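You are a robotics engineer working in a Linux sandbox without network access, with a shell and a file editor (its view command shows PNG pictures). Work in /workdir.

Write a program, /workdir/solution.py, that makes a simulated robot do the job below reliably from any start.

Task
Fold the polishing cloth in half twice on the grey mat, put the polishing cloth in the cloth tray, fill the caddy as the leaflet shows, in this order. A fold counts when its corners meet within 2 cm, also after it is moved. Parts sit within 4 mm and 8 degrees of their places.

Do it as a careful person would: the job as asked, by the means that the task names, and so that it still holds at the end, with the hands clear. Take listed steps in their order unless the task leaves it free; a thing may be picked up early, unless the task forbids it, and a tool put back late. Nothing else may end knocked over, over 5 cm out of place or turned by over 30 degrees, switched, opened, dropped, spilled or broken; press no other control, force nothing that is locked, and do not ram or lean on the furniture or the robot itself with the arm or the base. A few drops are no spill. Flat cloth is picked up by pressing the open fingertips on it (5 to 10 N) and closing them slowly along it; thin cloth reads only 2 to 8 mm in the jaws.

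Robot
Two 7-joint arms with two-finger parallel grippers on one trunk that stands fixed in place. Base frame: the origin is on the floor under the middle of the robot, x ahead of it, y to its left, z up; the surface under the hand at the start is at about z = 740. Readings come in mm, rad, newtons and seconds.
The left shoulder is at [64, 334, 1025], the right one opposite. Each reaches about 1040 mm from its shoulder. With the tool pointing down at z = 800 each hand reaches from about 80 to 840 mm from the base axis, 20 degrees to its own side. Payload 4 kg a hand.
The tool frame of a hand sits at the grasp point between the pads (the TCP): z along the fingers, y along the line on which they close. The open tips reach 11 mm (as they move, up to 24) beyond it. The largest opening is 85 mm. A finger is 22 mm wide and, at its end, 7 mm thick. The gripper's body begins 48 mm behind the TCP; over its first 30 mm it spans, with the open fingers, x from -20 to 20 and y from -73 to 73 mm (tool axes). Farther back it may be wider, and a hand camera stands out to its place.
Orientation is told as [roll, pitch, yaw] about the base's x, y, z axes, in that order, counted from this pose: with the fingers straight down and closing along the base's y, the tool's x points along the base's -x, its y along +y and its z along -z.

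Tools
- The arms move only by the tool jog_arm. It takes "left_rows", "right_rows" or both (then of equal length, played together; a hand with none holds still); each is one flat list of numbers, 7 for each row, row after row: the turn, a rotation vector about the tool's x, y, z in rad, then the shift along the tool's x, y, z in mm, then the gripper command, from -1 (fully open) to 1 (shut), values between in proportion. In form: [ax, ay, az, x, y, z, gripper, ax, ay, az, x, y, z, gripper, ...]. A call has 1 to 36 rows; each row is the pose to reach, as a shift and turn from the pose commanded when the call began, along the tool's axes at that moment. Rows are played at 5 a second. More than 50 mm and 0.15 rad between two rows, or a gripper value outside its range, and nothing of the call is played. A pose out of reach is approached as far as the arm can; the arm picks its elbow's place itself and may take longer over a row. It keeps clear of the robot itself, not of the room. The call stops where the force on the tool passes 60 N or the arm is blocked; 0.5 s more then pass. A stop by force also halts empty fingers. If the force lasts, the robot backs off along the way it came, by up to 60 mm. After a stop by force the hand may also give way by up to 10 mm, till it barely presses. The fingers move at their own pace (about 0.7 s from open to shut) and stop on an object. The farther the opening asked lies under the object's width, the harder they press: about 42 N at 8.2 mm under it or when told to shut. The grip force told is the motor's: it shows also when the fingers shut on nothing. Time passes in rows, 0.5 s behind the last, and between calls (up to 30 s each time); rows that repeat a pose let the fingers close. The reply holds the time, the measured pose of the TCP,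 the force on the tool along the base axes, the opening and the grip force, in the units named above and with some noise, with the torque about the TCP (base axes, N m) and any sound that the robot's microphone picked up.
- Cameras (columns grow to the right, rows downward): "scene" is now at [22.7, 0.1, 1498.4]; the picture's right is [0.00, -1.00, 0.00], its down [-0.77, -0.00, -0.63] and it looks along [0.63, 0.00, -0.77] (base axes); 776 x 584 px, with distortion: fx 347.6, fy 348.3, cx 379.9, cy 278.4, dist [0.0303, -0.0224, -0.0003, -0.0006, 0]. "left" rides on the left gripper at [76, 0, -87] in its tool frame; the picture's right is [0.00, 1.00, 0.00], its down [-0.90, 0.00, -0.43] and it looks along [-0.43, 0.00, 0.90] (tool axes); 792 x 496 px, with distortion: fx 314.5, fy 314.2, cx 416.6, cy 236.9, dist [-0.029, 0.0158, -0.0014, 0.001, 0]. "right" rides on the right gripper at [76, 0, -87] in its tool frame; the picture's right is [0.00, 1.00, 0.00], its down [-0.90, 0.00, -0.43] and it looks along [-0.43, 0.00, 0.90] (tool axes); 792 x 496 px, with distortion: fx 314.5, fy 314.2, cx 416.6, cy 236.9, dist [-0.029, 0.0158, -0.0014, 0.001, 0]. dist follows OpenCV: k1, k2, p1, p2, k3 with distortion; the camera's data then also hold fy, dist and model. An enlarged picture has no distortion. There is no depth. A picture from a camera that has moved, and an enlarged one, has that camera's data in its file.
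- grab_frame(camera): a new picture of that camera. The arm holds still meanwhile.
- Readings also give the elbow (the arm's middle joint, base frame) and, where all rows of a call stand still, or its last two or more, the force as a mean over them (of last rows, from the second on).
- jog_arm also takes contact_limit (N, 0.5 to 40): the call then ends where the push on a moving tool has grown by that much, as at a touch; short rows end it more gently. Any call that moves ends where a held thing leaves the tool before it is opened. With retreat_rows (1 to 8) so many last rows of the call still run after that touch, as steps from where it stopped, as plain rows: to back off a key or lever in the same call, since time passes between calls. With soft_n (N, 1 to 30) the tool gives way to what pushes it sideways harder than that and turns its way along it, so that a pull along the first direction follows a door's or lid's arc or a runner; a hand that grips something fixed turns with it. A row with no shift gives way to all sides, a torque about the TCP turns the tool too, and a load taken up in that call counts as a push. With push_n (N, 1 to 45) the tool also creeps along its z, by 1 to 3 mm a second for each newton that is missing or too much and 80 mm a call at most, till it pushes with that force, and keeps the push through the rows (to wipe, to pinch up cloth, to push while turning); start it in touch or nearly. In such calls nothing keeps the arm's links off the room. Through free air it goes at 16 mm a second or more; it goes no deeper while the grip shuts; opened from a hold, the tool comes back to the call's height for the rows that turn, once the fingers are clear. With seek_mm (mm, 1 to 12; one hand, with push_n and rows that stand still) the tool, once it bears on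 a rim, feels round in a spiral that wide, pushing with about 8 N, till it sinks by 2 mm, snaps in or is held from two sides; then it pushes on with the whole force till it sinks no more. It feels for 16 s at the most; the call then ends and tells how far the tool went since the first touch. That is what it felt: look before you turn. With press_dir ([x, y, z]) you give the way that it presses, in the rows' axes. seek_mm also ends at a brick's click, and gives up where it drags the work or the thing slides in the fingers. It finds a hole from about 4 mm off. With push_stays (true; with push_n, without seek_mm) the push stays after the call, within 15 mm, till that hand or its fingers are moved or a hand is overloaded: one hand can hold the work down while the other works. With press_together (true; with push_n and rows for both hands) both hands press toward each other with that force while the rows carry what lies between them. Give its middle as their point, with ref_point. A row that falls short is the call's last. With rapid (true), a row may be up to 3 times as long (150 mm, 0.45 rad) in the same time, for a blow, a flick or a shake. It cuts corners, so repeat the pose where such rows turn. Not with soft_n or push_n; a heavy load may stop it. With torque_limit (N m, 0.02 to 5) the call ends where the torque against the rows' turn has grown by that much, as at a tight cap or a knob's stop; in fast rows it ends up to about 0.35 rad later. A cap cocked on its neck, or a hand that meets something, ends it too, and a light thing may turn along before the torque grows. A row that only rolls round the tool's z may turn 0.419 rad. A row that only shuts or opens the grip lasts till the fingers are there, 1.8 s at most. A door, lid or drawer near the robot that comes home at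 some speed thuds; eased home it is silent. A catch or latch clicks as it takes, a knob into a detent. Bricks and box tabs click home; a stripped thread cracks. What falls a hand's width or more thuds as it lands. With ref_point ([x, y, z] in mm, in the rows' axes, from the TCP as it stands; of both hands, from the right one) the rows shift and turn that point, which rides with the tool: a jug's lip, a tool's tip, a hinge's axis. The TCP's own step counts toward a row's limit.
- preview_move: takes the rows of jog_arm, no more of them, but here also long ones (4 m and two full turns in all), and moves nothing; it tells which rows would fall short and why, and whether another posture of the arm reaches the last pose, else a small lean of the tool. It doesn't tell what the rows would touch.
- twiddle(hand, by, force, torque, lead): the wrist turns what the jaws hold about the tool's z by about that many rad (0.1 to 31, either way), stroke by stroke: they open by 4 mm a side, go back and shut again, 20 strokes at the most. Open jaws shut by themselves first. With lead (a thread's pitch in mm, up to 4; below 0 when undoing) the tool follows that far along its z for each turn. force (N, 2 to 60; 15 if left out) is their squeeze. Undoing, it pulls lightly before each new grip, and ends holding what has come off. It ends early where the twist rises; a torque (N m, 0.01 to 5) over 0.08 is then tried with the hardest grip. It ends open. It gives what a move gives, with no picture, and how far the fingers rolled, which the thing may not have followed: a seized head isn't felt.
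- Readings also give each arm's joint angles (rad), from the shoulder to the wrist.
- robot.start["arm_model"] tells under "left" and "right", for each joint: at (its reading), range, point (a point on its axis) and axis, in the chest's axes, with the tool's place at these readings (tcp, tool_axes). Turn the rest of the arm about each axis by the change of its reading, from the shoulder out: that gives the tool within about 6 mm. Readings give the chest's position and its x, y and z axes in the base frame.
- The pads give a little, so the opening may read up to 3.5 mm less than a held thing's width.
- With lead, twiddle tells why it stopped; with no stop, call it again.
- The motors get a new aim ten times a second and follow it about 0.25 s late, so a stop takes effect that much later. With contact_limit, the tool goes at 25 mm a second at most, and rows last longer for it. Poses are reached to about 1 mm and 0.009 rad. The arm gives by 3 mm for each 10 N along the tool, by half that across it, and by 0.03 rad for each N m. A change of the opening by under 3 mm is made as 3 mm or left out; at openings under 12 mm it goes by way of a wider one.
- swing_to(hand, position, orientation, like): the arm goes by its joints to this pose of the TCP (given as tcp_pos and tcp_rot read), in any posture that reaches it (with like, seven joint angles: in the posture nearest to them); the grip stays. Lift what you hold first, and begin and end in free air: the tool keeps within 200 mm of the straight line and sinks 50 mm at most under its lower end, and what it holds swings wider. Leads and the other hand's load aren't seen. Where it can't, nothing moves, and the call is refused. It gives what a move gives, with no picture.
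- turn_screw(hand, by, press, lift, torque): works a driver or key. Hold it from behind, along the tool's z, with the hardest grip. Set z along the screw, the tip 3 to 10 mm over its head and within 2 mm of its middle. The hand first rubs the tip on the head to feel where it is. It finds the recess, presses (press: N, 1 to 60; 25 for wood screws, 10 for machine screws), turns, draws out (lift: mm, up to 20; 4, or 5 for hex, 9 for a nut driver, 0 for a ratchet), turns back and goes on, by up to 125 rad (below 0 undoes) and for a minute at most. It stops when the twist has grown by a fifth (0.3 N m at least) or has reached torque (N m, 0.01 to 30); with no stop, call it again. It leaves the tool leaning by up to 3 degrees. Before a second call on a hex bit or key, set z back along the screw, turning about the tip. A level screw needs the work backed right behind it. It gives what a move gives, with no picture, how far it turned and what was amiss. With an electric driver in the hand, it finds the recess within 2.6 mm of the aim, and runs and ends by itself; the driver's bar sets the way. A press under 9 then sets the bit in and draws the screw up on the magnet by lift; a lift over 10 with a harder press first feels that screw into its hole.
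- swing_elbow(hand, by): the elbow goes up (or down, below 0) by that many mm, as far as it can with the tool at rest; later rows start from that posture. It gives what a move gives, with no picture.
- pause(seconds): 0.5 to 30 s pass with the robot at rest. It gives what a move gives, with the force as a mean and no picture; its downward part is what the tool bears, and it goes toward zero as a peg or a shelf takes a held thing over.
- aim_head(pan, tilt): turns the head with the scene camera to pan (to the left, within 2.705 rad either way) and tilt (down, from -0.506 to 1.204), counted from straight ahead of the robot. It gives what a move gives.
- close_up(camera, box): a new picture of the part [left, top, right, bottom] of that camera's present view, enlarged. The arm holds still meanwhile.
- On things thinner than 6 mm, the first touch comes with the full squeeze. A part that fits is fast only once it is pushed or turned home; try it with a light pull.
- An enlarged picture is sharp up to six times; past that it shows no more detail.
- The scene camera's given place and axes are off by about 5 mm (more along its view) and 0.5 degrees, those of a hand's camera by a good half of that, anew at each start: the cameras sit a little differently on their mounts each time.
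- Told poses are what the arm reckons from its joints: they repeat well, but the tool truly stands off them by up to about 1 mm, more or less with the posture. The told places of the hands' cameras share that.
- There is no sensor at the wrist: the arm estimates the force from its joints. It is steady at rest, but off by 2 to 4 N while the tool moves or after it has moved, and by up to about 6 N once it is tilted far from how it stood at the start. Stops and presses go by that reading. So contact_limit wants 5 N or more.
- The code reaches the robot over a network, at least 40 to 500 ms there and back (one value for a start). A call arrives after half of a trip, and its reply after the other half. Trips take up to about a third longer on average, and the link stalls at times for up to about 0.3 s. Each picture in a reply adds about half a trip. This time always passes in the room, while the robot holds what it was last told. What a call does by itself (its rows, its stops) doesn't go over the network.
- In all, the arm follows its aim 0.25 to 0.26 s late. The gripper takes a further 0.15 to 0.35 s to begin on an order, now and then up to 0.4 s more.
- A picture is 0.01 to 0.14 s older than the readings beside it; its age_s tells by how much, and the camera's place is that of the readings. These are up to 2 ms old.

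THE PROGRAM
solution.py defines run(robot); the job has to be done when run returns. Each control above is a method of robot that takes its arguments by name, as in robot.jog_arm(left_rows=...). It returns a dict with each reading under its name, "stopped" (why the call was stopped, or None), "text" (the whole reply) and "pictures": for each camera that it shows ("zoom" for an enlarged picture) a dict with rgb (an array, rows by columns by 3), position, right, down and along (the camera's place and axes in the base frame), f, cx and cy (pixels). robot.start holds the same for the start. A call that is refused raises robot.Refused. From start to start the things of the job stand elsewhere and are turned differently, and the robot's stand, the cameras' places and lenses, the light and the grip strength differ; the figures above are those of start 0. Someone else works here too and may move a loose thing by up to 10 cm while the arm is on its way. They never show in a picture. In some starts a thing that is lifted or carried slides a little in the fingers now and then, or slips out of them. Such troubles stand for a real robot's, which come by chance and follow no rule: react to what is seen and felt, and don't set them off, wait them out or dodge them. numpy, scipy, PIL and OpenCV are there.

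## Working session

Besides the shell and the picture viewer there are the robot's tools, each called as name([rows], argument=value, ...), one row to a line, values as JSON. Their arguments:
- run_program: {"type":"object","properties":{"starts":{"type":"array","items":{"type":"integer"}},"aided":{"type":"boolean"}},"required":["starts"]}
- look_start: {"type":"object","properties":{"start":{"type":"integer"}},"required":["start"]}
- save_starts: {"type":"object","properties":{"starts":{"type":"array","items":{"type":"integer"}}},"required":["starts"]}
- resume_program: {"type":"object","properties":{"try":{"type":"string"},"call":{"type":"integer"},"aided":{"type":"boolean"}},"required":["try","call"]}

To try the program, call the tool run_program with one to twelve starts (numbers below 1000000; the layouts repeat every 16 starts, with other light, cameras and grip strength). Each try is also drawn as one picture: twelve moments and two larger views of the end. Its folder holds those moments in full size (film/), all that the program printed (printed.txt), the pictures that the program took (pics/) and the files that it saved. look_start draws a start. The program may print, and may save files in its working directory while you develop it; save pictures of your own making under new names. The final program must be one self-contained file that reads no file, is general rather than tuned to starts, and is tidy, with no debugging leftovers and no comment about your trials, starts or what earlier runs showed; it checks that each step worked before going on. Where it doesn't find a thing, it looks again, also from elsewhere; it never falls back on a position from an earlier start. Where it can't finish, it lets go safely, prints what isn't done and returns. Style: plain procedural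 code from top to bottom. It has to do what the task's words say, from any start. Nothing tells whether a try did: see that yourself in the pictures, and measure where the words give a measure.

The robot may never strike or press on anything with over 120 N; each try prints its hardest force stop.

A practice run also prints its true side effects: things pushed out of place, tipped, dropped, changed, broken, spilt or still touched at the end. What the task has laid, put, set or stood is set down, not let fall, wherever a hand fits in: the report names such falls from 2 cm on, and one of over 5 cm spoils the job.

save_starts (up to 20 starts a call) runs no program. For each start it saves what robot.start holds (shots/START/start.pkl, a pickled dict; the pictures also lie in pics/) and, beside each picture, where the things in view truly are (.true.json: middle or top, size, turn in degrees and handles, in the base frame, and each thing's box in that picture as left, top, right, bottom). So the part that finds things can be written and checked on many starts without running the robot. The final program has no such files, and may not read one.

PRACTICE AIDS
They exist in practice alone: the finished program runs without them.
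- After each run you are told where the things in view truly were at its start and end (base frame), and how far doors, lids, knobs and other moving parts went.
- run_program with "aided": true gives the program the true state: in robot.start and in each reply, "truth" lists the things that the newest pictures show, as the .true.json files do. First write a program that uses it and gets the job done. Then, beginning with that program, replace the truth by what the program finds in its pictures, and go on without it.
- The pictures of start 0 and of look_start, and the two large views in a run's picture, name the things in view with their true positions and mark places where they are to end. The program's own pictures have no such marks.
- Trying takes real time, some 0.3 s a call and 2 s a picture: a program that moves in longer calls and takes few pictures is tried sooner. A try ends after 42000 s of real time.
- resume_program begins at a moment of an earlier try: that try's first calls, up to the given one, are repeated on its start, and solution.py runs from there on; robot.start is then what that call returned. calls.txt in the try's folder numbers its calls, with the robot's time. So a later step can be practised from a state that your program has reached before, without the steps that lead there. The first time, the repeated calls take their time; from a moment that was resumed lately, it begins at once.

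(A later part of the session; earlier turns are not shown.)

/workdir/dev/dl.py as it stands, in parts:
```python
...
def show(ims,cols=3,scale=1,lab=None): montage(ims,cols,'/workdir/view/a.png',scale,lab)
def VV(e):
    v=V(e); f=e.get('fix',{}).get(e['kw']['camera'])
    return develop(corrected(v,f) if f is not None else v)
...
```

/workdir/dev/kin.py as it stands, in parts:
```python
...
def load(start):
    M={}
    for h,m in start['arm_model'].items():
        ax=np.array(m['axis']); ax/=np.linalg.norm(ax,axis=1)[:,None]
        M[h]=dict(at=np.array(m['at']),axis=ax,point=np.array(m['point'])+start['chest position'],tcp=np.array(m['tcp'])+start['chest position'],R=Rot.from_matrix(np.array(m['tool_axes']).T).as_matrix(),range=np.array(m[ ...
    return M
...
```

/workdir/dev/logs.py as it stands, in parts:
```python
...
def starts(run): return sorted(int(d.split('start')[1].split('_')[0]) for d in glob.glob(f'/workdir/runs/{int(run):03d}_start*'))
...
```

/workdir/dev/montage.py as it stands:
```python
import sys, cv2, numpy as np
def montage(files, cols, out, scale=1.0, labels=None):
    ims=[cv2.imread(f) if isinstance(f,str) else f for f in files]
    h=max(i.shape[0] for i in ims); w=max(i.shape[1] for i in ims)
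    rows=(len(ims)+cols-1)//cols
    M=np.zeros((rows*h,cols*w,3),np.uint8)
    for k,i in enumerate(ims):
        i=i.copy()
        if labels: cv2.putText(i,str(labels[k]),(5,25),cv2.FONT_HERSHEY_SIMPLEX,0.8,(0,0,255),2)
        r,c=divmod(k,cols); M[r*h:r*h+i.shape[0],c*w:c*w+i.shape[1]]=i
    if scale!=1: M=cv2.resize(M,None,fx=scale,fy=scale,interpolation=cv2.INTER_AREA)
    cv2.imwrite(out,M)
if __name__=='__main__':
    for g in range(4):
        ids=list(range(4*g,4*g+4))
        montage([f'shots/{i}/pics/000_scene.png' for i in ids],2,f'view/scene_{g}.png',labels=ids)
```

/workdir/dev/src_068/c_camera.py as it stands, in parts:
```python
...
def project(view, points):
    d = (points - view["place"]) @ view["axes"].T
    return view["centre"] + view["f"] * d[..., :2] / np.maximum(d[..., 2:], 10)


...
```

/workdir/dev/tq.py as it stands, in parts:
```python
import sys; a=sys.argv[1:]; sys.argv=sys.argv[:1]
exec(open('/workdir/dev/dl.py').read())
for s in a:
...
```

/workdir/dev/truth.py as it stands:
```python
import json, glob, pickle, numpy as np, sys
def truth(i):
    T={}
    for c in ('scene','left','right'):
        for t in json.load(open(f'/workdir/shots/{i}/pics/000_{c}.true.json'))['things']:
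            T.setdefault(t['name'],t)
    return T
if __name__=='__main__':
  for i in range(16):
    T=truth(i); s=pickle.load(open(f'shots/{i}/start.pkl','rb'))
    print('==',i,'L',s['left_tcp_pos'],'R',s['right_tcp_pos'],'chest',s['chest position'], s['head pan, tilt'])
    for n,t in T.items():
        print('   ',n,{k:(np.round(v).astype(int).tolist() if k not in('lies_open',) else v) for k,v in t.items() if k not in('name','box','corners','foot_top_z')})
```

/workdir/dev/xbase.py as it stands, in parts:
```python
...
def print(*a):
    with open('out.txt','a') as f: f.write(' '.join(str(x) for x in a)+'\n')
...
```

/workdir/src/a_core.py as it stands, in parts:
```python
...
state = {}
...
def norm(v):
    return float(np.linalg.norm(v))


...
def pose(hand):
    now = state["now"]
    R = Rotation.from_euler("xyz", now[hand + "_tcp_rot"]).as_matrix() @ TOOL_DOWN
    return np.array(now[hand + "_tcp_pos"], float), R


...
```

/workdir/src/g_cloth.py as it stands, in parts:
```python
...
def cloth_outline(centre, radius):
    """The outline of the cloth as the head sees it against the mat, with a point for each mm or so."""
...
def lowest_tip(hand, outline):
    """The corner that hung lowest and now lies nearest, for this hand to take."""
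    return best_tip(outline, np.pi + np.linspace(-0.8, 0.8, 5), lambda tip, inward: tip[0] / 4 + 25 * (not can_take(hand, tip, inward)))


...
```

```bash
cd /workdir; cat > dev/r1.py <<'E'
# r1.py RUN.. : the spread's rounds, short
import sys,glob,ast,numpy as np
for run in sys.argv[1:]:
  for f in sorted(glob.glob(f'/workdir/runs/{run}_start*/out.txt')):
    o=[];k=None;on=False
    for line in open(f):
        t=line.split() or ['']
        if t[0]=='origin':
            if on: break
            on=True
        if not on: continue
        if t[0]=='truth' and t[1]!='0': k=np.array(ast.literal_eval(t[1]),float)
        if t[0]=='tip' and k is not None:
            p=np.array(ast.literal_eval(t[2]),float); d=np.linalg.norm(k[:,:2]-p[:2],axis=1); i=d.argmin()
            o.append(f"{t[1][0]}{i}(d{d[i]:.0f} f{float(t[4]):.0f}"+(f" c0{k[0].astype(int).tolist()} c1{k[1].astype(int).tolist()}".replace(', ',',') if not any('(' in x for x in o) else '')+')')
        if t[0]=='W': o.append('W'+'/'.join(x[:-1] for x in t[2:]))
        if t[0]=='taut': o.append('T%d'%float(t[2]))
        if t[0]=='edge' and o and o[-1][0] in 'TE' and (o[-1][0]=='E' or float(o[-1][1:])<309): o.append('E'+str(np.round(ast.literal_eval(t[3])).astype(int).tolist()).replace(' ',''))
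        if t[0]=='LOST': o.append('LOST')
        if t[0]=='K' and t[1]=='flat': break
    print(f.split('/')[3].replace('_start',':'),*o)
E
python dev/r1.py 064 067 068 | cut -c1-250
```

```text
064:1392 W2.9 W6.5 r1(d1 f11 c0[79,81,1] c1[39,-113,2]) W2.5 T356 l0(d1 f1) W0.0 W2.1 T278 E[6,2,3] E[6,2,3] E[6,2,3]
064:1393 W2.4 W4.9 r1(d1 f4 c0[28,39,3] c1[-7,-56,5]) W2.4 T352 l0(d3 f1) W1.8 T279 E[6,1,1] E[6,1,1] E[6,2,1] E[6,2,1]
064:1395 W6.9 W3.2 r0(d3 f1 c0[17,68,1] c1[2,-81,2]) W0.0 W2.0 T277 E[19,6,58] l1(d1 f6) W2.0 T248 E[2,6,4] E[2,6,4] E[3,5,4] W2.0/2.4 T282 E[4,4,4] E[4,4,4] E[4,5,3] E[4,5,3]
064:1397 W1.4 W4.0 r1(d2 f14 c0[31,15,22] c1[1,-42,4]) W2.9 T347 l0(d3 f1) W1.4 T306 E[8,3,4] E[8,3,4] E[5,4,2] E[5,4,2]
064:1398 W3.2 W3.6 r1(d4 f11 c0[97,29,38] c1[84,4,12]) W2.0 T260 E[12,25,71] l0(d1 f12) W1.6 T272 E[2,7,8] E[2,7,8] E[3,7,7] E[3,7,7]
064:1400 W2.4 W3.6 r1(d1 f6 c0[93,2,8] c1[34,-41,3]) W2.4 T323 l0(d3 f4) W1.7 T278 E[5,2,5] E[5,2,5] E[5,2,5]
064:1402 W4.8 W8.1 r1(d7 f7 c0[74,21,26] c1[8,-24,5]) W2.2 T340 l0(d7 f7) W1.5 T279 E[16,4,4] E[16,4,4] E[2,4,1] E[2,4,1]
064:1403 W4.8 W6.4 r1(d0 f6 c0[29,2,3] c1[-2,-64,6]) W2.4 T362 l0(d1 f1) W1.9 T277 E[0,4,1] E[0,4,1] E[1,3,1] E[1,3,1]
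064:1404 W4.0 W7.2 r1(d1 f6 c0[95,57,1] c1[23,-116,3]) W2.4 T352 l0(d13 f12) W1.6 T275 E[6,1,4] E[6,1,4] E[6,1,4]
064:1405 W2.5 W4.0 r1(d2 f7 c0[77,64,27] c1[-3,-50,3]) W2.5 T347 l0(d2 f9) W0.0 W2.2 T285 E[3,3,4] E[3,3,4] E[3,3,4]
064:1406 W4.4 W5.3 r0(d26 f13 c0[26,107,1] c1[18,-123,27]) W6.8 T242 E[18,5,51] l2(d84 f19) W2.4 T270 E[15,6,35] r3(d12 f5) W2.4 T301 E[23,1,16] l0(d0 f1) LOST W2.4 T411 r2(d21 f2) W1.5 T305 E[2,6,4] E[2,6,4] E[2,7,3] E[2,7,3]
064:1407 W2.8 W9.2 r1(d1 f8 c0[81,111,1] c1[16,-58,7]) W2.8 T346 l0(d1 f2) W1.7 T287 E[4,1,3] E[4,1,3] E[4,1,3]
067:1408 W4.4 W6.8 r1(d2 f5 c0[75,106,1] c1[4,-80,2]) W2.8 T361 l0(d3 f1) W1.6 LOST W8.0 T312 l3(d4 f2) W2.8 T286 E[1,10,54] r0(d2 f1) W2.0 T257 E[5,17,10] E[5,17,10] E[5,15,11] W2.4/3.2 T309 W3.2/2.4 T278 E[1,15,5] E[1,15,5] E[1,15,5] W1.6/3.2 T302 
067:1410 W2.4 W10.0 r0(d26 f2 c0[-3,111,1] c1[5,-94,4]) W2.0 T265 E[14,6,56] l1(d1 f6) W1.5 T279 E[3,13,45] r3(d74 f13) W2.7 T346 l0(d3 f5) W1.5 T269 E[24,7,41] r1(d15 f24) W2.4 T283 E[3,4,2] E[3,4,2] E[4,3,2] E[4,3,2]
067:1412 W2.0 W5.9 r1(d1 f11 c0[19,43,22] c1[1,-73,3]) W2.5 T358 l0(d1 f2) W1.7 T307 E[1,2,3] E[1,2,3] E[1,1,2] E[1,1,2]
067:1413 W0.8 W1.6 W4.0 r1(d6 f16 c0[43,47,1] c1[7,-83,7]) W2.4 T348 l0(d3 f1) W1.2 W1.6 T280 E[4,3,4] E[4,3,4] E[4,3,4]
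067:1414 W1.9 W3.2 r1(d4 f8 c0[65,-21,3] c1[25,-27,4]) W2.6 T248 E[17,7,65] l3(d2 f16) W1.6 T383 r0(d2 f3) W1.6 T308 E[8,16,8] E[8,16,8] E[8,14,6] E[8,9,6] E[8,9,6]
067:1415 W4.3 W4.3 r1(d0 f9 c0[74,103,1] c1[5,-68,5]) W2.5 T340 l0(d3 f3) W1.6 T308 E[2,2,2] E[2,2,2] E[2,2,1] E[2,2,1]
067:1416 W3.7 W4.1 r1(d1 f5 c0[98,53,24] c1[28,-45,3]) W2.7 T279 E[12,28,89] l0(d2 f12) W1.7 T291 E[3,2,4] E[3,2,4] E[4,2,3] E[4,2,3]
067:1417 W4.3 W2.8 r1(d1 f4 c0[10,6,11] c1[-13,-85,4]) W2.5 T369 l0(d1 f2) W1.6 T278 E[8,4,5] E[8,4,5] E[8,7,5] E[8,7,5]
067:1419 W2.8 W5.2 r1(d1 f8 c0[86,101,1] c1[17,-47,4]) W2.5 T340 l0(d4 f9) W1.5 T283 E[1,2,2] E[1,2,2] E[1,2,2]
067:1420 W6.8 W4.4 r0(d3 f17 c0[21,-7,1] c1[77,-110,3]) W0.9 W0.0 W2.0 T249 E[26,23,83] l1(d3 f22) W3.3 T250 E[2,9,28] r3(d2 f7) W2.4 T408 l2(d3 f1) W2.4 T301 E[7,4,5] E[7,4,5] E[7,4,5]
067:1421 W3.5 W5.1 r1(d2 f5 c0[78,75,26] c1[18,-36,3]) W2.4 T332 l0(d6 f4) W1.6 T278 E[5,2,0] E[5,2,0] E[5,2,0]
067:1423 W3.2 W4.0 r1(d2 f6 c0[76,49,41] c1[33,-45,4]) W2.0 T325 l0(d4 f11) W1.5 T282 E[3,5,3] E[3,5,3] E[3,5,3]
068:1424 W2.0 W5.6 r1(d2 f5 c0[75,105,3] c1[-4,-59,1]) W2.0 T359 l0(d3 f2) W1.6 T281 E[8,2,2] E[8,2,2] E[6,2,1] E[6,2,1]
068:1425 W3.1 W6.5 r1(d2 f6 c0[53,23,3] c1[3,-45,4]) W2.3 T354 l0(d3 f2) W2.1 T280 E[3,2,3] E[3,2,3] E[2,2,3] E[2,2,3]
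068:1426 W2.4 W6.8 r1(d0 f5 c0[84,87,10] c1[25,-69,3]) W2.7 T344 l0(d12 f15) W2.0 T269 E[5,1,3] E[5,1,3] E[4,1,2] E[4,1,2]
068:1427 W3.2 W2.0 r1(d2 f6 c0[23,24,1] c1[17,-96,3]) W2.7 T359 l0(d4 f4) W1.5 T281 E[4,3,3] E[4,3,3] E[3,4,2] E[3,4,2]
068:1428 W2.0 W5.6 r1(d1 f15 c0[27,101,1] c1[-12,-98,3]) W2.4 T364 l0(d2 f3) W1.6 T282 E[19,1,7] E[19,1,7] E[20,1,5] E[21,2,6] E[21,2,6] E[21,2,5] W2.8/1.6 T269 E[4,11,4] E[4,11,4] E[4,10,4] E[4,10,4]
068:1430 W2.5 W3.2 r1(d5 f6 c0[70,1,3] c1[28,-17,3]) W2.5 T317 l2(d53 f18) W2.5 T209 E[70,3,41] r0(d1 f3) W1.4 T251 E[23,27,37] l3(d2 f9) W1.4 T287 E[3,21,10] E[3,21,10] E[1,21,9] E[3,21,8] E[3,21,8] E[3,21,8] W2.2/2.5 T275 E[4,4,6] E[4,4,6] E[4,4,6]
068:1431 W3.6 W2.4 r1(d2 f7 c0[22,13,2] c1[21,-48,4]) W2.4 T336 l0(d2 f1) W1.6 T277 E[2,3,0] E[2,3,0] E[2,3,1] E[2,3,1]
068:1433 W4.8 W3.6 r1(d1 f10 c0[17,17,12] c1[-6,-63,4]) W2.4 T325 l0(d3 f1) W1.5 T280 E[3,7,3] E[3,7,3] E[3,5,2] E[3,5,2]
068:1434 W4.0 W4.4 r1(d17 f7 c0[87,0,3] c1[14,-7,5]) W2.3 T324 l0(d2 f3) W1.6 T287 E[5,5,3] E[5,5,3] E[5,4,2] E[5,4,2]
068:1436 W6.0 W4.8 r0(d1 f9 c0[41,23,1] c1[106,-96,17]) W7.1 T283 E[17,5,12] l1(d2 f4) W2.4 T267 E[2,17,58] r2(d0 f2) W1.5 T276 E[8,2,0] E[8,2,0] E[8,3,1] E[9,2,1] E[9,2,1]
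068:1438 W2.8 W4.3 r0(d3 f9 c0[43,99,1] c1[-9,-52,1]) W1.6 T305 E[18,6,75] l1(d1 f6) W1.9 T280 E[1,5,1] E[1,5,1] E[1,5,1]
068:1439 W8.0 W5.2 r1(d1 f5 c0[91,67,21] c1[30,-30,4]) W2.5 T319 l0(d0 f7) W1.5 T278 E[4,5,3] E[4,5,3] E[4,3,2] E[4,3,2]
```

```bash
cd /workdir; cat dev/dl.py | cut -c1-220; cat dev/build.sh dev/k1.py dev/k2.py; sed -n 1,45p src/a_core.py
```

```text
import sys,importlib; sys.path.insert(0,'/workdir'); sys.path.insert(0,'/workdir/dev')
import glob
exec(''.join(open(f).read() for f in sorted(glob.glob('/workdir/src/[a-y]_*.py'))),globals())
from logs import load,starts,pic,tr
from montage import montage
from truth import truth
def note(*a): print(*[np.round(x,2) if isinstance(x,(float,np.ndarray)) else x for x in a])
def V(e): return view_of(pic(e))
def bgr(v): return np.ascontiguousarray(v['rgb'][...,::-1])
def show(ims,cols=3,scale=1,lab=None): montage(ims,cols,'/workdir/view/a.png',scale,lab)
def VV(e):
    v=V(e); f=e.get('fix',{}).get(e['kw']['camera'])
    return develop(corrected(v,f) if f is not None else v)
def pics(run,st,rx):
    import re
    return [e for e in load(run,st) if 'pic' in e and re.search(rx,e['who']+' '+e['kw']['camera'])]
def over(v,name,foot,axis,im=None,col=(255,0,255)):
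    im=bgr(v).copy() if im is None else im
    for sh,pr in PARTS[name]['shape']:
        cv2.polylines(im,[cv2.convexHull((project(v,foot+rings(pr)@axes_along(axis).T)*16).astype(np.int32))],True,col,1,cv2.LINE_AA,4)
    return im
def world(st):
    T=truth(st%16); m=vec(*T['grey mat']['top']); state.update(front=m[0]-345,wall=m[1]-458,seated=set(),tried=[],parts={})
    state['leaflet']=vec(m[0]+120,m[1]+35,740),vec(m[0]+120,m[1]-365,740); state['cameras']={'scene':{'place':vec(23,0,1498)}}
    return T
#!/bin/bash
# dev/build.sh [experiment files]  -> solution.py with the spy;   dev/build.sh final -> clean solution.py
cd /workdir
if [ "$1" = final ]; then cat src/[a-y]_*.py | grep -v '#dbg$' > solution.py; else cat src/[a-y]_*.py "$@" src/z_dev.py > solution.py; fi
python3 -m py_compile solution.py && date

LIMIT = 70 * 60
def experiment(robot):
    note_start(robot); attempt(get_ready, tries=3)
    for k in range(2):
        if succeeds(fold_cloth) or robot.n > 130: break
        succeeds(free_hands)
    print(state.get('trouble'))
LIMIT = 125 * 60
"""Fold the polishing cloth twice, lay it in the tray, then fill the cleaning caddy.

Lengths are in mm, angles in rad, places in the robot's base frame.
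"""
import cv2
import numpy as np
from scipy import ndimage
from scipy.fft import irfft2, rfft2
from scipy.optimize import least_squares, minimize
from scipy.spatial.distance import cdist
from scipy.spatial.transform import Rotation

HANDS = ("left", "right")
SIDE = {"left": 1, "right": -1}
OTHER = {"left": "right", "right": "left"}
X, Y, Z = np.eye(3)
TOOL_DOWN = np.diag([-1.0, 1.0, -1.0])
TABLE = 740.0
OPEN = 85.0

SHOULDER = {"left": np.array([60.0, 332.0, 1025.0]), "right": np.array([60.0, -332.0, 1025.0])}
UPPER_ARM, FOREARM, WRIST_TO_TCP = 421.0, 314.5, 309.5
JOINT_SIGN = {"left": np.array([-1, 1, 1, 1, 1, 1, 1]), "right": np.array([1, 1, -1, 1, -1, 1, -1])}
JOINT_LIMIT = np.array([3.054, 2.199, 3.054, 2.53, 3.054, 2.042, 3.054])

MAT = (690, 910)
TRAY = (230, 22)
LEAFLET = 420
CLOTH = 315
CADDY = (204, 58, 28)
COLOURS = {"teal": (187, 19, 0.17), "red": (9, 16, 0.55), "green": (135, 32, 0.2), "yellow": (48, 14, 0.38), "blue": (209, 13, 0.33)}
# In the leaflet's order. Shapes are rings (height, radius) from the foot up; a hole is (place along the caddy, diameter).
PARTS = {
    "cleaner bottle": {
        "colour": "teal", "width": 34, "squeeze": 28, "middle": 44, "grip": 72, "slope": 0, "label": True,
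        "hole": (76, 35.6),
        "shape": [("colour", [(0, 17), (28, 17)]), ("unsure", [(28, 17), (68, 17)]), ("colour", [(68, 17), (76, 17), (82, 11)]),
                  ("white", [(82, 9.5), (97, 9.5), (112, 6.5)])]},
    "dust blower": {
        "colour": "red", "width": 50, "squeeze": 40, "middle": 57, "grip": 59, "slope": 0.2, "label": False,
        "hole": (18, 29.6),
        "shape": [("black", [(0, 14), (26, 14)]),
                  ("colour", [(26, 14), (33, 20), (44, 24), (57, 25), (70, 24.5), (81, 21), (89, 13)]),
                  ("black", [(89, 9), (98, 4)]), ("black", [(98, 4), (128, 2)])]},
    "swab tube": {
```

```bash
cd /workdir; cat > dev/r2.py <<'E'
# r2.py RUN.. : cache the outlines of the spread's first two rounds
import sys; a=sys.argv[1:]; sys.argv=sys.argv[:1]
exec(open('/workdir/dev/dl.py').read())
import pickle
out=[]
TRUTH={}
def note(*a): pass
for run in a:
  for st in starts(run):
    L=load(run,st); k=None; n=0
    for e in L:
        for t in e['r'].get('truth') or []:
            if t['name']=='polishing cloth': k=np.array(t['own_corners'])
        if 'pic' in e and e['who'].startswith('cloth_outline<lay_out<open_out'):
            s=pickle.loads(e['state']); state.update(s); v=VV(e)
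            look=lambda *a: v
            out.append(dict(run=run,st=st,round=n,state=s,k=k,outline=cloth_outline(0,0),pix=project(v,k)))
            n+=1
            if n==3: break
pickle.dump(out,open('/workdir/dev/r2.pkl','wb'))
print(len(out))
E
time python dev/r2.py 039 042 064 067 068
cat > dev/r3.py <<'E'
import sys; sys.argv=sys.argv[:1]
exec(open('/workdir/dev/dl.py').read())
import pickle
def note(*a): pass
D=[d for d in pickle.load(open('/workdir/dev/r2.pkl','rb')) if d['round']==0]
ims=[];lab=[]
for d in D:
    state.update(d['state']); o=state['origin']; k=d['k']
    tip,inw,flaw=lowest_tip('right',d['outline'])
    i=np.linalg.norm((k-tip)[:,:2],axis=1); 
    im=np.full((330,330,3),255,np.uint8); f=lambda p:(int(165-(p-o)[1]),int(290-(p-o)[0]))
    cv2.polylines(im,[np.array([f(p) for p in d['outline']])],True,(0,0,0),1)
    for j in range(4): cv2.putText(im,str(j),f(k[j]),0,0.6,(255,0,0),2); cv2.circle(im,f(k[j]),3,(255,0,0),-1)
    cv2.circle(im,f(tip),7,(0,0,255),2)
    ims.append(im); lab.append(f"{d['st']} {i.argmin()} d{i.min():.0f} f{flaw:.0f}")
show(ims,10,0.55,lab)
E
python dev/r3.py
```

```text
143
real	0m17.314s
user	0m16.370s
sys	0m1.581s
```

View /workdir/view/a.png

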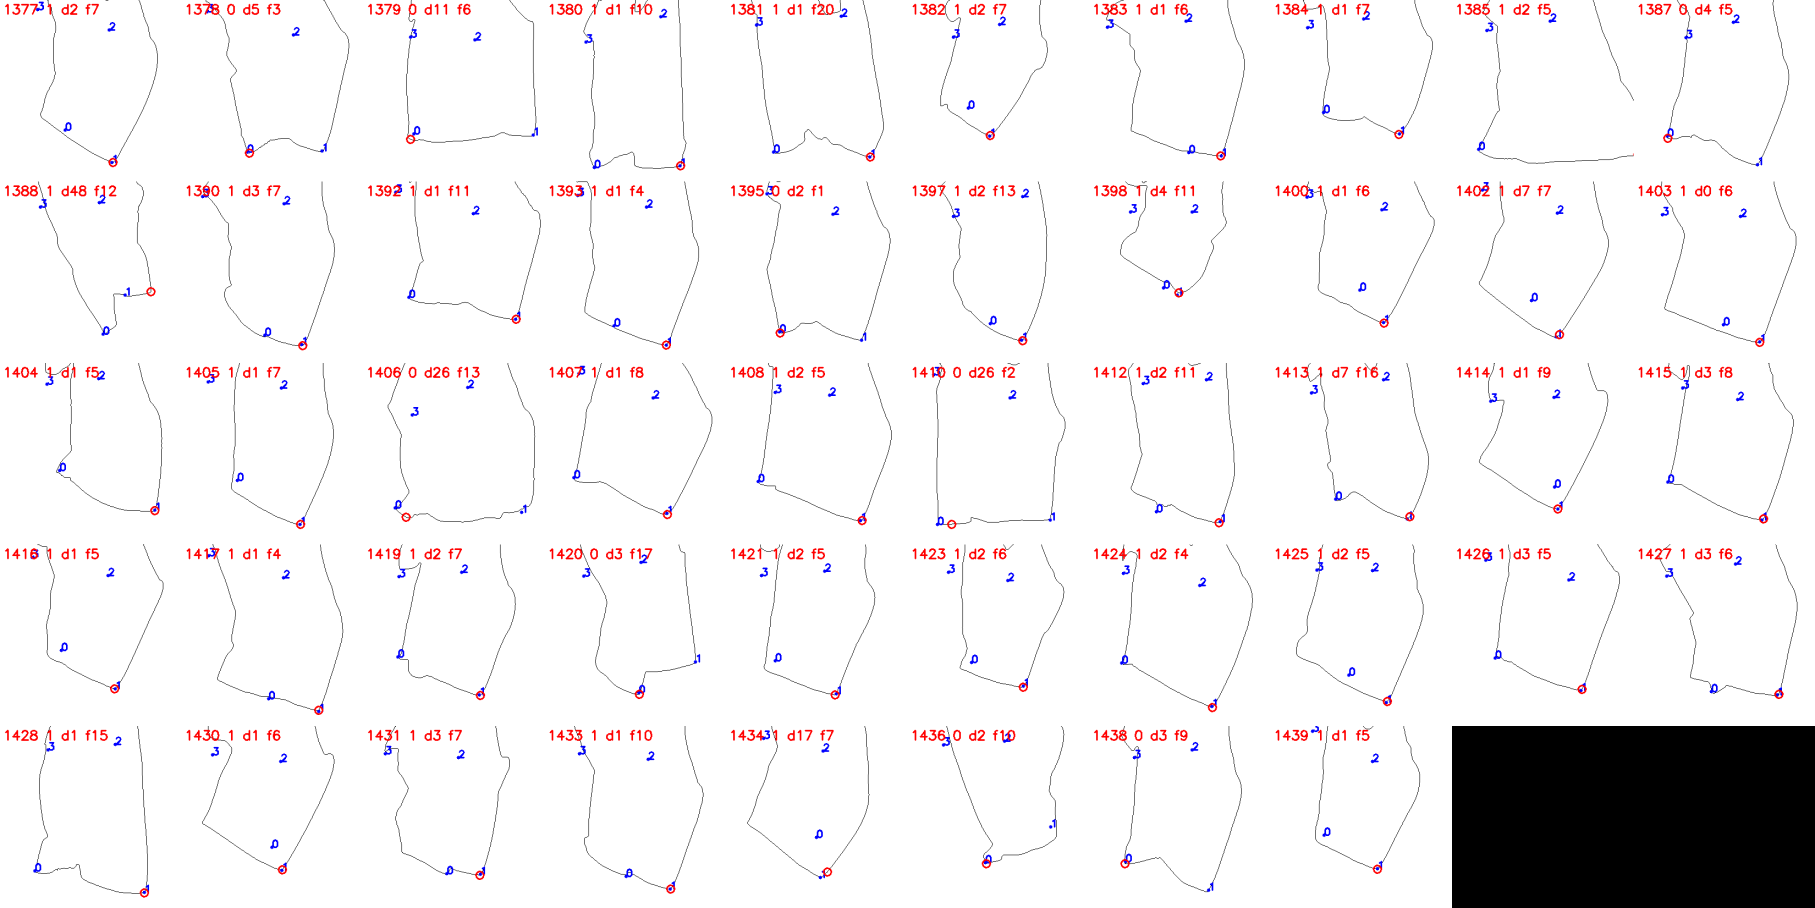

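```bash
cd /workdir; grep -h 'took dust' runs/068_*/out.txt | awk '{print $(NF-1),$NF}' | tr '\n' ';'; echo; for f in runs/068_*/out.txt; do echo -n "$(echo $f | cut -c15-18) "; grep -h '^seated dust' $f | awk '$NF>0.35{printf "%s%s ", $(NF-1), $NF}'; echo; done | cut -c1-200; grep -h '^seated' runs/068_*/out.txt | grep -v dust | awk '$NF>0.4{print $2,$NF}' | sort | awk '{a[$1]=a[$1]" "$2} END{for(k in a) print k, a[k]}' | cut -c1-160; grep -E '^(down|grip|took) dust|FAILED' runs/068_start1439/out.txt | cut -c1-110 | head -40
```

```text
44.50 12.50;44.50 9.00;43.50 11.80;43.20 12.80;43.20 11.10;44.00 9.30;43.90 8.40;43.90 8.40;44.00 8.20;44.00 11.70;44.50 10.70;44.00 11.50;44.00 9.40;44.00 9.10;44.50 9.40;
1424 [-0.24,0.38]0.99 [-0.14,0.3]0.99 [-0.05,0.49]0.98 
1425 [-0.31,-0.6]0.98 [-0.22,-0.2]0.97 [-0.62,-1.05]0.83 
1426 [-0.18,0.49]0.98 [-0.32,0.44]0.98 [0.53,-0.76]0.84 
1427 [-1.29,1.69]0.98 [-0.96,2.19]0.87 [-0.33,1.94]0.87 [-0.59,1.65]0.87 
1428 [76,-1]0.98 [77,-1]0.99 [76,-1]0.98 [77,-1]0.98 [77,-1]0.91 [-0.7,0.44]1.00 [-0.65,0.18]1.00 [-0.64,0.65]1.00 
1430 [-0.78,1.14]1.00 [0.32,0.87]0.93 [0.5,1.85]0.82 
1431 [82,-74]1.01 [82,-74]1.01 [-1.87,-0.36]0.98 [-1.62,-0.4]0.97 [-1.49,-0.5]0.97 
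1433 [-1.45,-1.03]0.95 [-1.74,-0.43]0.96 [-1.79,-0.38]0.95 
1434 [-0.99,-0.74]0.98 [-0.68,-0.97]0.82 [-0.4,-1.2]0.82 
1436 [0.38,0.59]0.96 [0.49,0.56]0.97 [0.33,0.59]0.97 
1438 [-0.68,1.69]0.99 [-0.65,1.4]1.00 [-0.35,1.61]1.00 
1439 [-2.94,1.98]0.66 [-0.07,-0.65]0.67 [2.6,-2.02]0.72 
cleaner  0.60 0.60 0.60 0.60 0.68 0.69 0.69 0.72 0.79 0.87 0.88 0.89 0.90 0.90 0.90 0.91 0.91 0.92 0.92 0.92 0.92 0.93 0.93 0.93 0.93 0.94 0.94 0.94 0.94 0.94 0
lens  0.58 0.65 0.71 0.79 0.95 0.99 1.00 1.04 1.04 1.06 1.08 1.16
swab  0.57 0.63 0.64 0.66 0.68 0.70 0.77 0.77 0.77 0.78 0.79 0.81 0.82 0.82 0.82 0.82 0.83 0.83 0.83 0.85 0.85 0.86 0.87 0.87 0.87
took dust blower [712,-158,740] [0,0,1] 44.00 9.10
took dust blower [553,-433,740] [0,0,1] 44.50 9.40
grip dust blower [1,-16] 1.23 -1.30 -1.69
down dust blower [0,0,0] [1,0,24] 44.50
down dust blower [-1.2,0.2,0] [-1,0,24] 44.50
down dust blower [1,-1,0] [2,-1,24] 44.50
down dust blower [-0.4,-1,0] [0,-1,24] 44.50
down dust blower [-2.2,0.8,0] [-2,1,24] 44.50
down dust blower [2,0.6,0] [2,1,24] 44.50
down dust blower [-1.8,-0.6,0] [-2,-1,24] 44.50
down dust blower [0,1.6,0] [0,2,24] 44.50
down dust blower [-2.8,0,0] [-3,1,24] 44.50
grip dust blower [0,-20] -0.86 -1.38 -1.75
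down dust blower [0,0,0] [1,-0,23] 44.50
down dust blower [-1.2,0.2,0] [-0,-0,24] 44.50
down dust blower [-0.2,1.2,0] [0,0,25] 44.00
down dust blower [-1.6,0.4,0] [-1,1,25] 44.00
down dust blower [2.2,-0.4,0] [3,-1,24] 44.00
down dust blower [1.4,1,0] [2,1,24] 44.00
down dust blower [0.4,-1.6,0] [0,-2,24] 44.00
down dust blower [-1.4,-1,0] [-1,-1,27] 44.00
down dust blower [-2.2,1.2,0] [-1,1,27] 44.00
down dust blower [-2.6,-0.2,0] [-2,-1,27] 44.00
down dust blower [1.6,-1.4,0] [2,-1,26] 44.00
down dust blower [0.6,1.8,0] [1,2,26] 44.00
down dust blower [-3.2,0.8,0] [-3,2,27] 44.00
down dust blower [-0.6,2.4,0] [-1,2,29] 44.00
down dust blower [3.4,0.6,0] [4,0,28] 44.00
down dust blower [2.4,-2.4,0] [3,-3,28] 44.00
down dust blower [-3.8,-0.2,0] [-4,-0,29] 44.00
down dust blower [-2,2.8,0] [-2,3,29] 44.00
grip dust blower [19,-134] 51.42 0.04 -1.88
down dust blower [0,0,0] [1,0,28] 44.00
down dust blower [-1.2,0.2,0] [-1,-0,28] 44.00
down dust blower [-0.4,1.2,0] [-0,1,28] 44.00
down dust blower [1.4,-1,0] [2,-1,28] 44.00
down dust blower [0.2,-1.4,0] [1,-1,27] 44.00
down dust blower [2,0.4,0] [3,0,27] 44.00
down dust blower [-1.8,0.8,0] [-2,1,28] 44.00
down dust blower [-2,-0.8,0] [-1,-1,27] 44.00
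```

```bash
cd /workdir; python - <<'E'
import glob,collections
C=collections.defaultdict(list)
for f in sorted(glob.glob('runs/0*/out.txt')):
    if int(f[5:8])<10: continue
    cur=None
    for l in open(f):
        t=l.split()
        if t and t[0]=='took': cur=[t[1],0,f[5:8]]; C[t[1]].append(cur)
        if t and t[0]=='down' and cur: cur[1]+=1
for k,v in C.items(): print(k,' '.join(f"{c[1]}" + (f"({c[2]})" if c[1]>8 else '') for c in v if c[1]))
E
python - <<'E'
import sys; sys.argv=sys.argv[:1]
exec(open('/workdir/dev/dl.py').read())
import pickle
for st in (1439,1424,1425,1426,1427,1428,1430,1431,1433,1434,1436,1438):
    T={}; n=0
    for e in load('068',st):
        for t in e['r'].get('truth') or []: T[t['name']]=t
        s=pickle.loads(e['state'])
        if s.get('held') and s['held'][0]=='dust blower' and 'feel_for' in e['who'] and n==0:
            n+=1; state.update(s); state['now']=prev; p,R=pose('right')
            b=T['dust blower']
            if st==1439: print({k:v for k,v in b.items() if k!='box'})
            f=p+R@s['held'][1]; print(st,np.round(f,1),np.round(R@s['held'][2],3),np.round(R[:,2],2),np.round(R[:,1],2),{k:v for k,v in b.items() if k in('middle','top','tilt','axis','up')})
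        if 'right_tcp_pos' in e['r']: prev=e['r']
E
```

```text
swab 1 1 1 2 2 2 2 2 1 1 1 1 1 1 1 1 1 1 1 1 1 1 1 2 1 1 1 1 2 1 2 1 1 1 1 1 1 3 1 1 1 1 1 2 1 1 1 1 1 2 1 1 1 1 1 1 1 1 1 1 1 1
lens 1 1 1 2 3 1 1 1 2 7 1 1 1 1 1 1 1 1 1 1 1 1 1 1 1 1 2 1 1 1 1 1 3 1 2 1 2 1 2 1 4 1 1 1 3 3 25(068) 1 1 1 1 1 3 1 2 1
cleaner 1 1 1 2 1 1 4 1 1 1 2 1 1 1 1 3 2 1 1 1 1 1 1 1 1 1 1 1 1 1 1 1 1 1 1 4 1 1 1 1 1 1 1 1 1 9(039) 1 1 1 1 5 1 1 1 1 1 1 1 1 1 1 1 1 1
dust 1 1 1 1 1 2 1 1 1 1 3 1 1 1 1 1 1 1 1 1 1 1 1 1 1 1 1 1 2 1 1 1 1 1 1 1 1 1 1 1 1 1 1 1 1 1 3 1 1 35(039) 1 1 1 63(068) 3 1 1 1 1 1 1 1 1 47(068)
{'name': 'dust blower', 'centre': [619.0, -314.0, 839.0], 'size': [50.0, 50.0, 128.0], 'yaw': -39.0, 'tilt': 1, 'foot_top_z': [774.0, 903.0]}
1439 [ 621.  -314.9  788.1] [ 0. -0.  1.] [ 0.66 -0.18 -0.73] [-0.26 -0.97  0.  ] {'tilt': 1}
1424 [ 611.6 -240.   788.1] [-0.     0.002  1.   ] [ 0.   -0.52 -0.85] [1. 0. 0.] {'tilt': 1}
1425 [ 584.4 -232.   788.4] [-0.002  0.     1.   ] [ 0.   -0.53 -0.85] [ 1. -0.  0.] {'tilt': 0}
1426 [ 636.1 -357.6  784.5] [0.014 0.028 0.999] [-0.26 -0.45 -0.85] [-0.87  0.5  -0.  ] {'tilt': 4}
1427 [ 697.2 -293.8  788. ] [-0.003 -0.002  1.   ] [ 0.66 -0.18 -0.73] [-0.26 -0.97 -0.  ] {'tilt': 1}
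1428 [ 623.2 -431.8  788.2] [-0.006  0.003  1.   ] [ 0.01 -0.53 -0.85] [-1.    0.   -0.01] {'tilt': 0}
1430 [ 562.5 -307.   787.2] [-0.     0.002  1.   ] [ 0.45 -0.26 -0.85] [-0.5  -0.87  0.  ] {'tilt': 1}
1431 [ 476.8 -259.9  786.9] [0.    0.005 1.   ] [ 0.17 -0.66 -0.73] [-0.97 -0.26  0.  ] {'tilt': 0}
1433 [ 488.9 -185.   788.3] [0.002 0.    1.   ] [-0.    0.53 -0.85] [ 1. -0. -0.] {'tilt': 0}
1434 [ 639.6 -321.3  787.6] [0. 0. 1.] [ 0.48 -0.48 -0.74] [-0.7  -0.71  0.  ] {'tilt': 1}
1436 [ 705.4 -234.1  781.4] [-0.003  0.016  1.   ] [ 0.   -0.52 -0.85] [-1.  0. -0.] {'tilt': 4}
1438 [ 649.6 -348.9  788.6] [-0.004  0.002  1.   ] [-0.37 -0.37 -0.85] [-0.7   0.71 -0.  ] {'tilt': 1}
```

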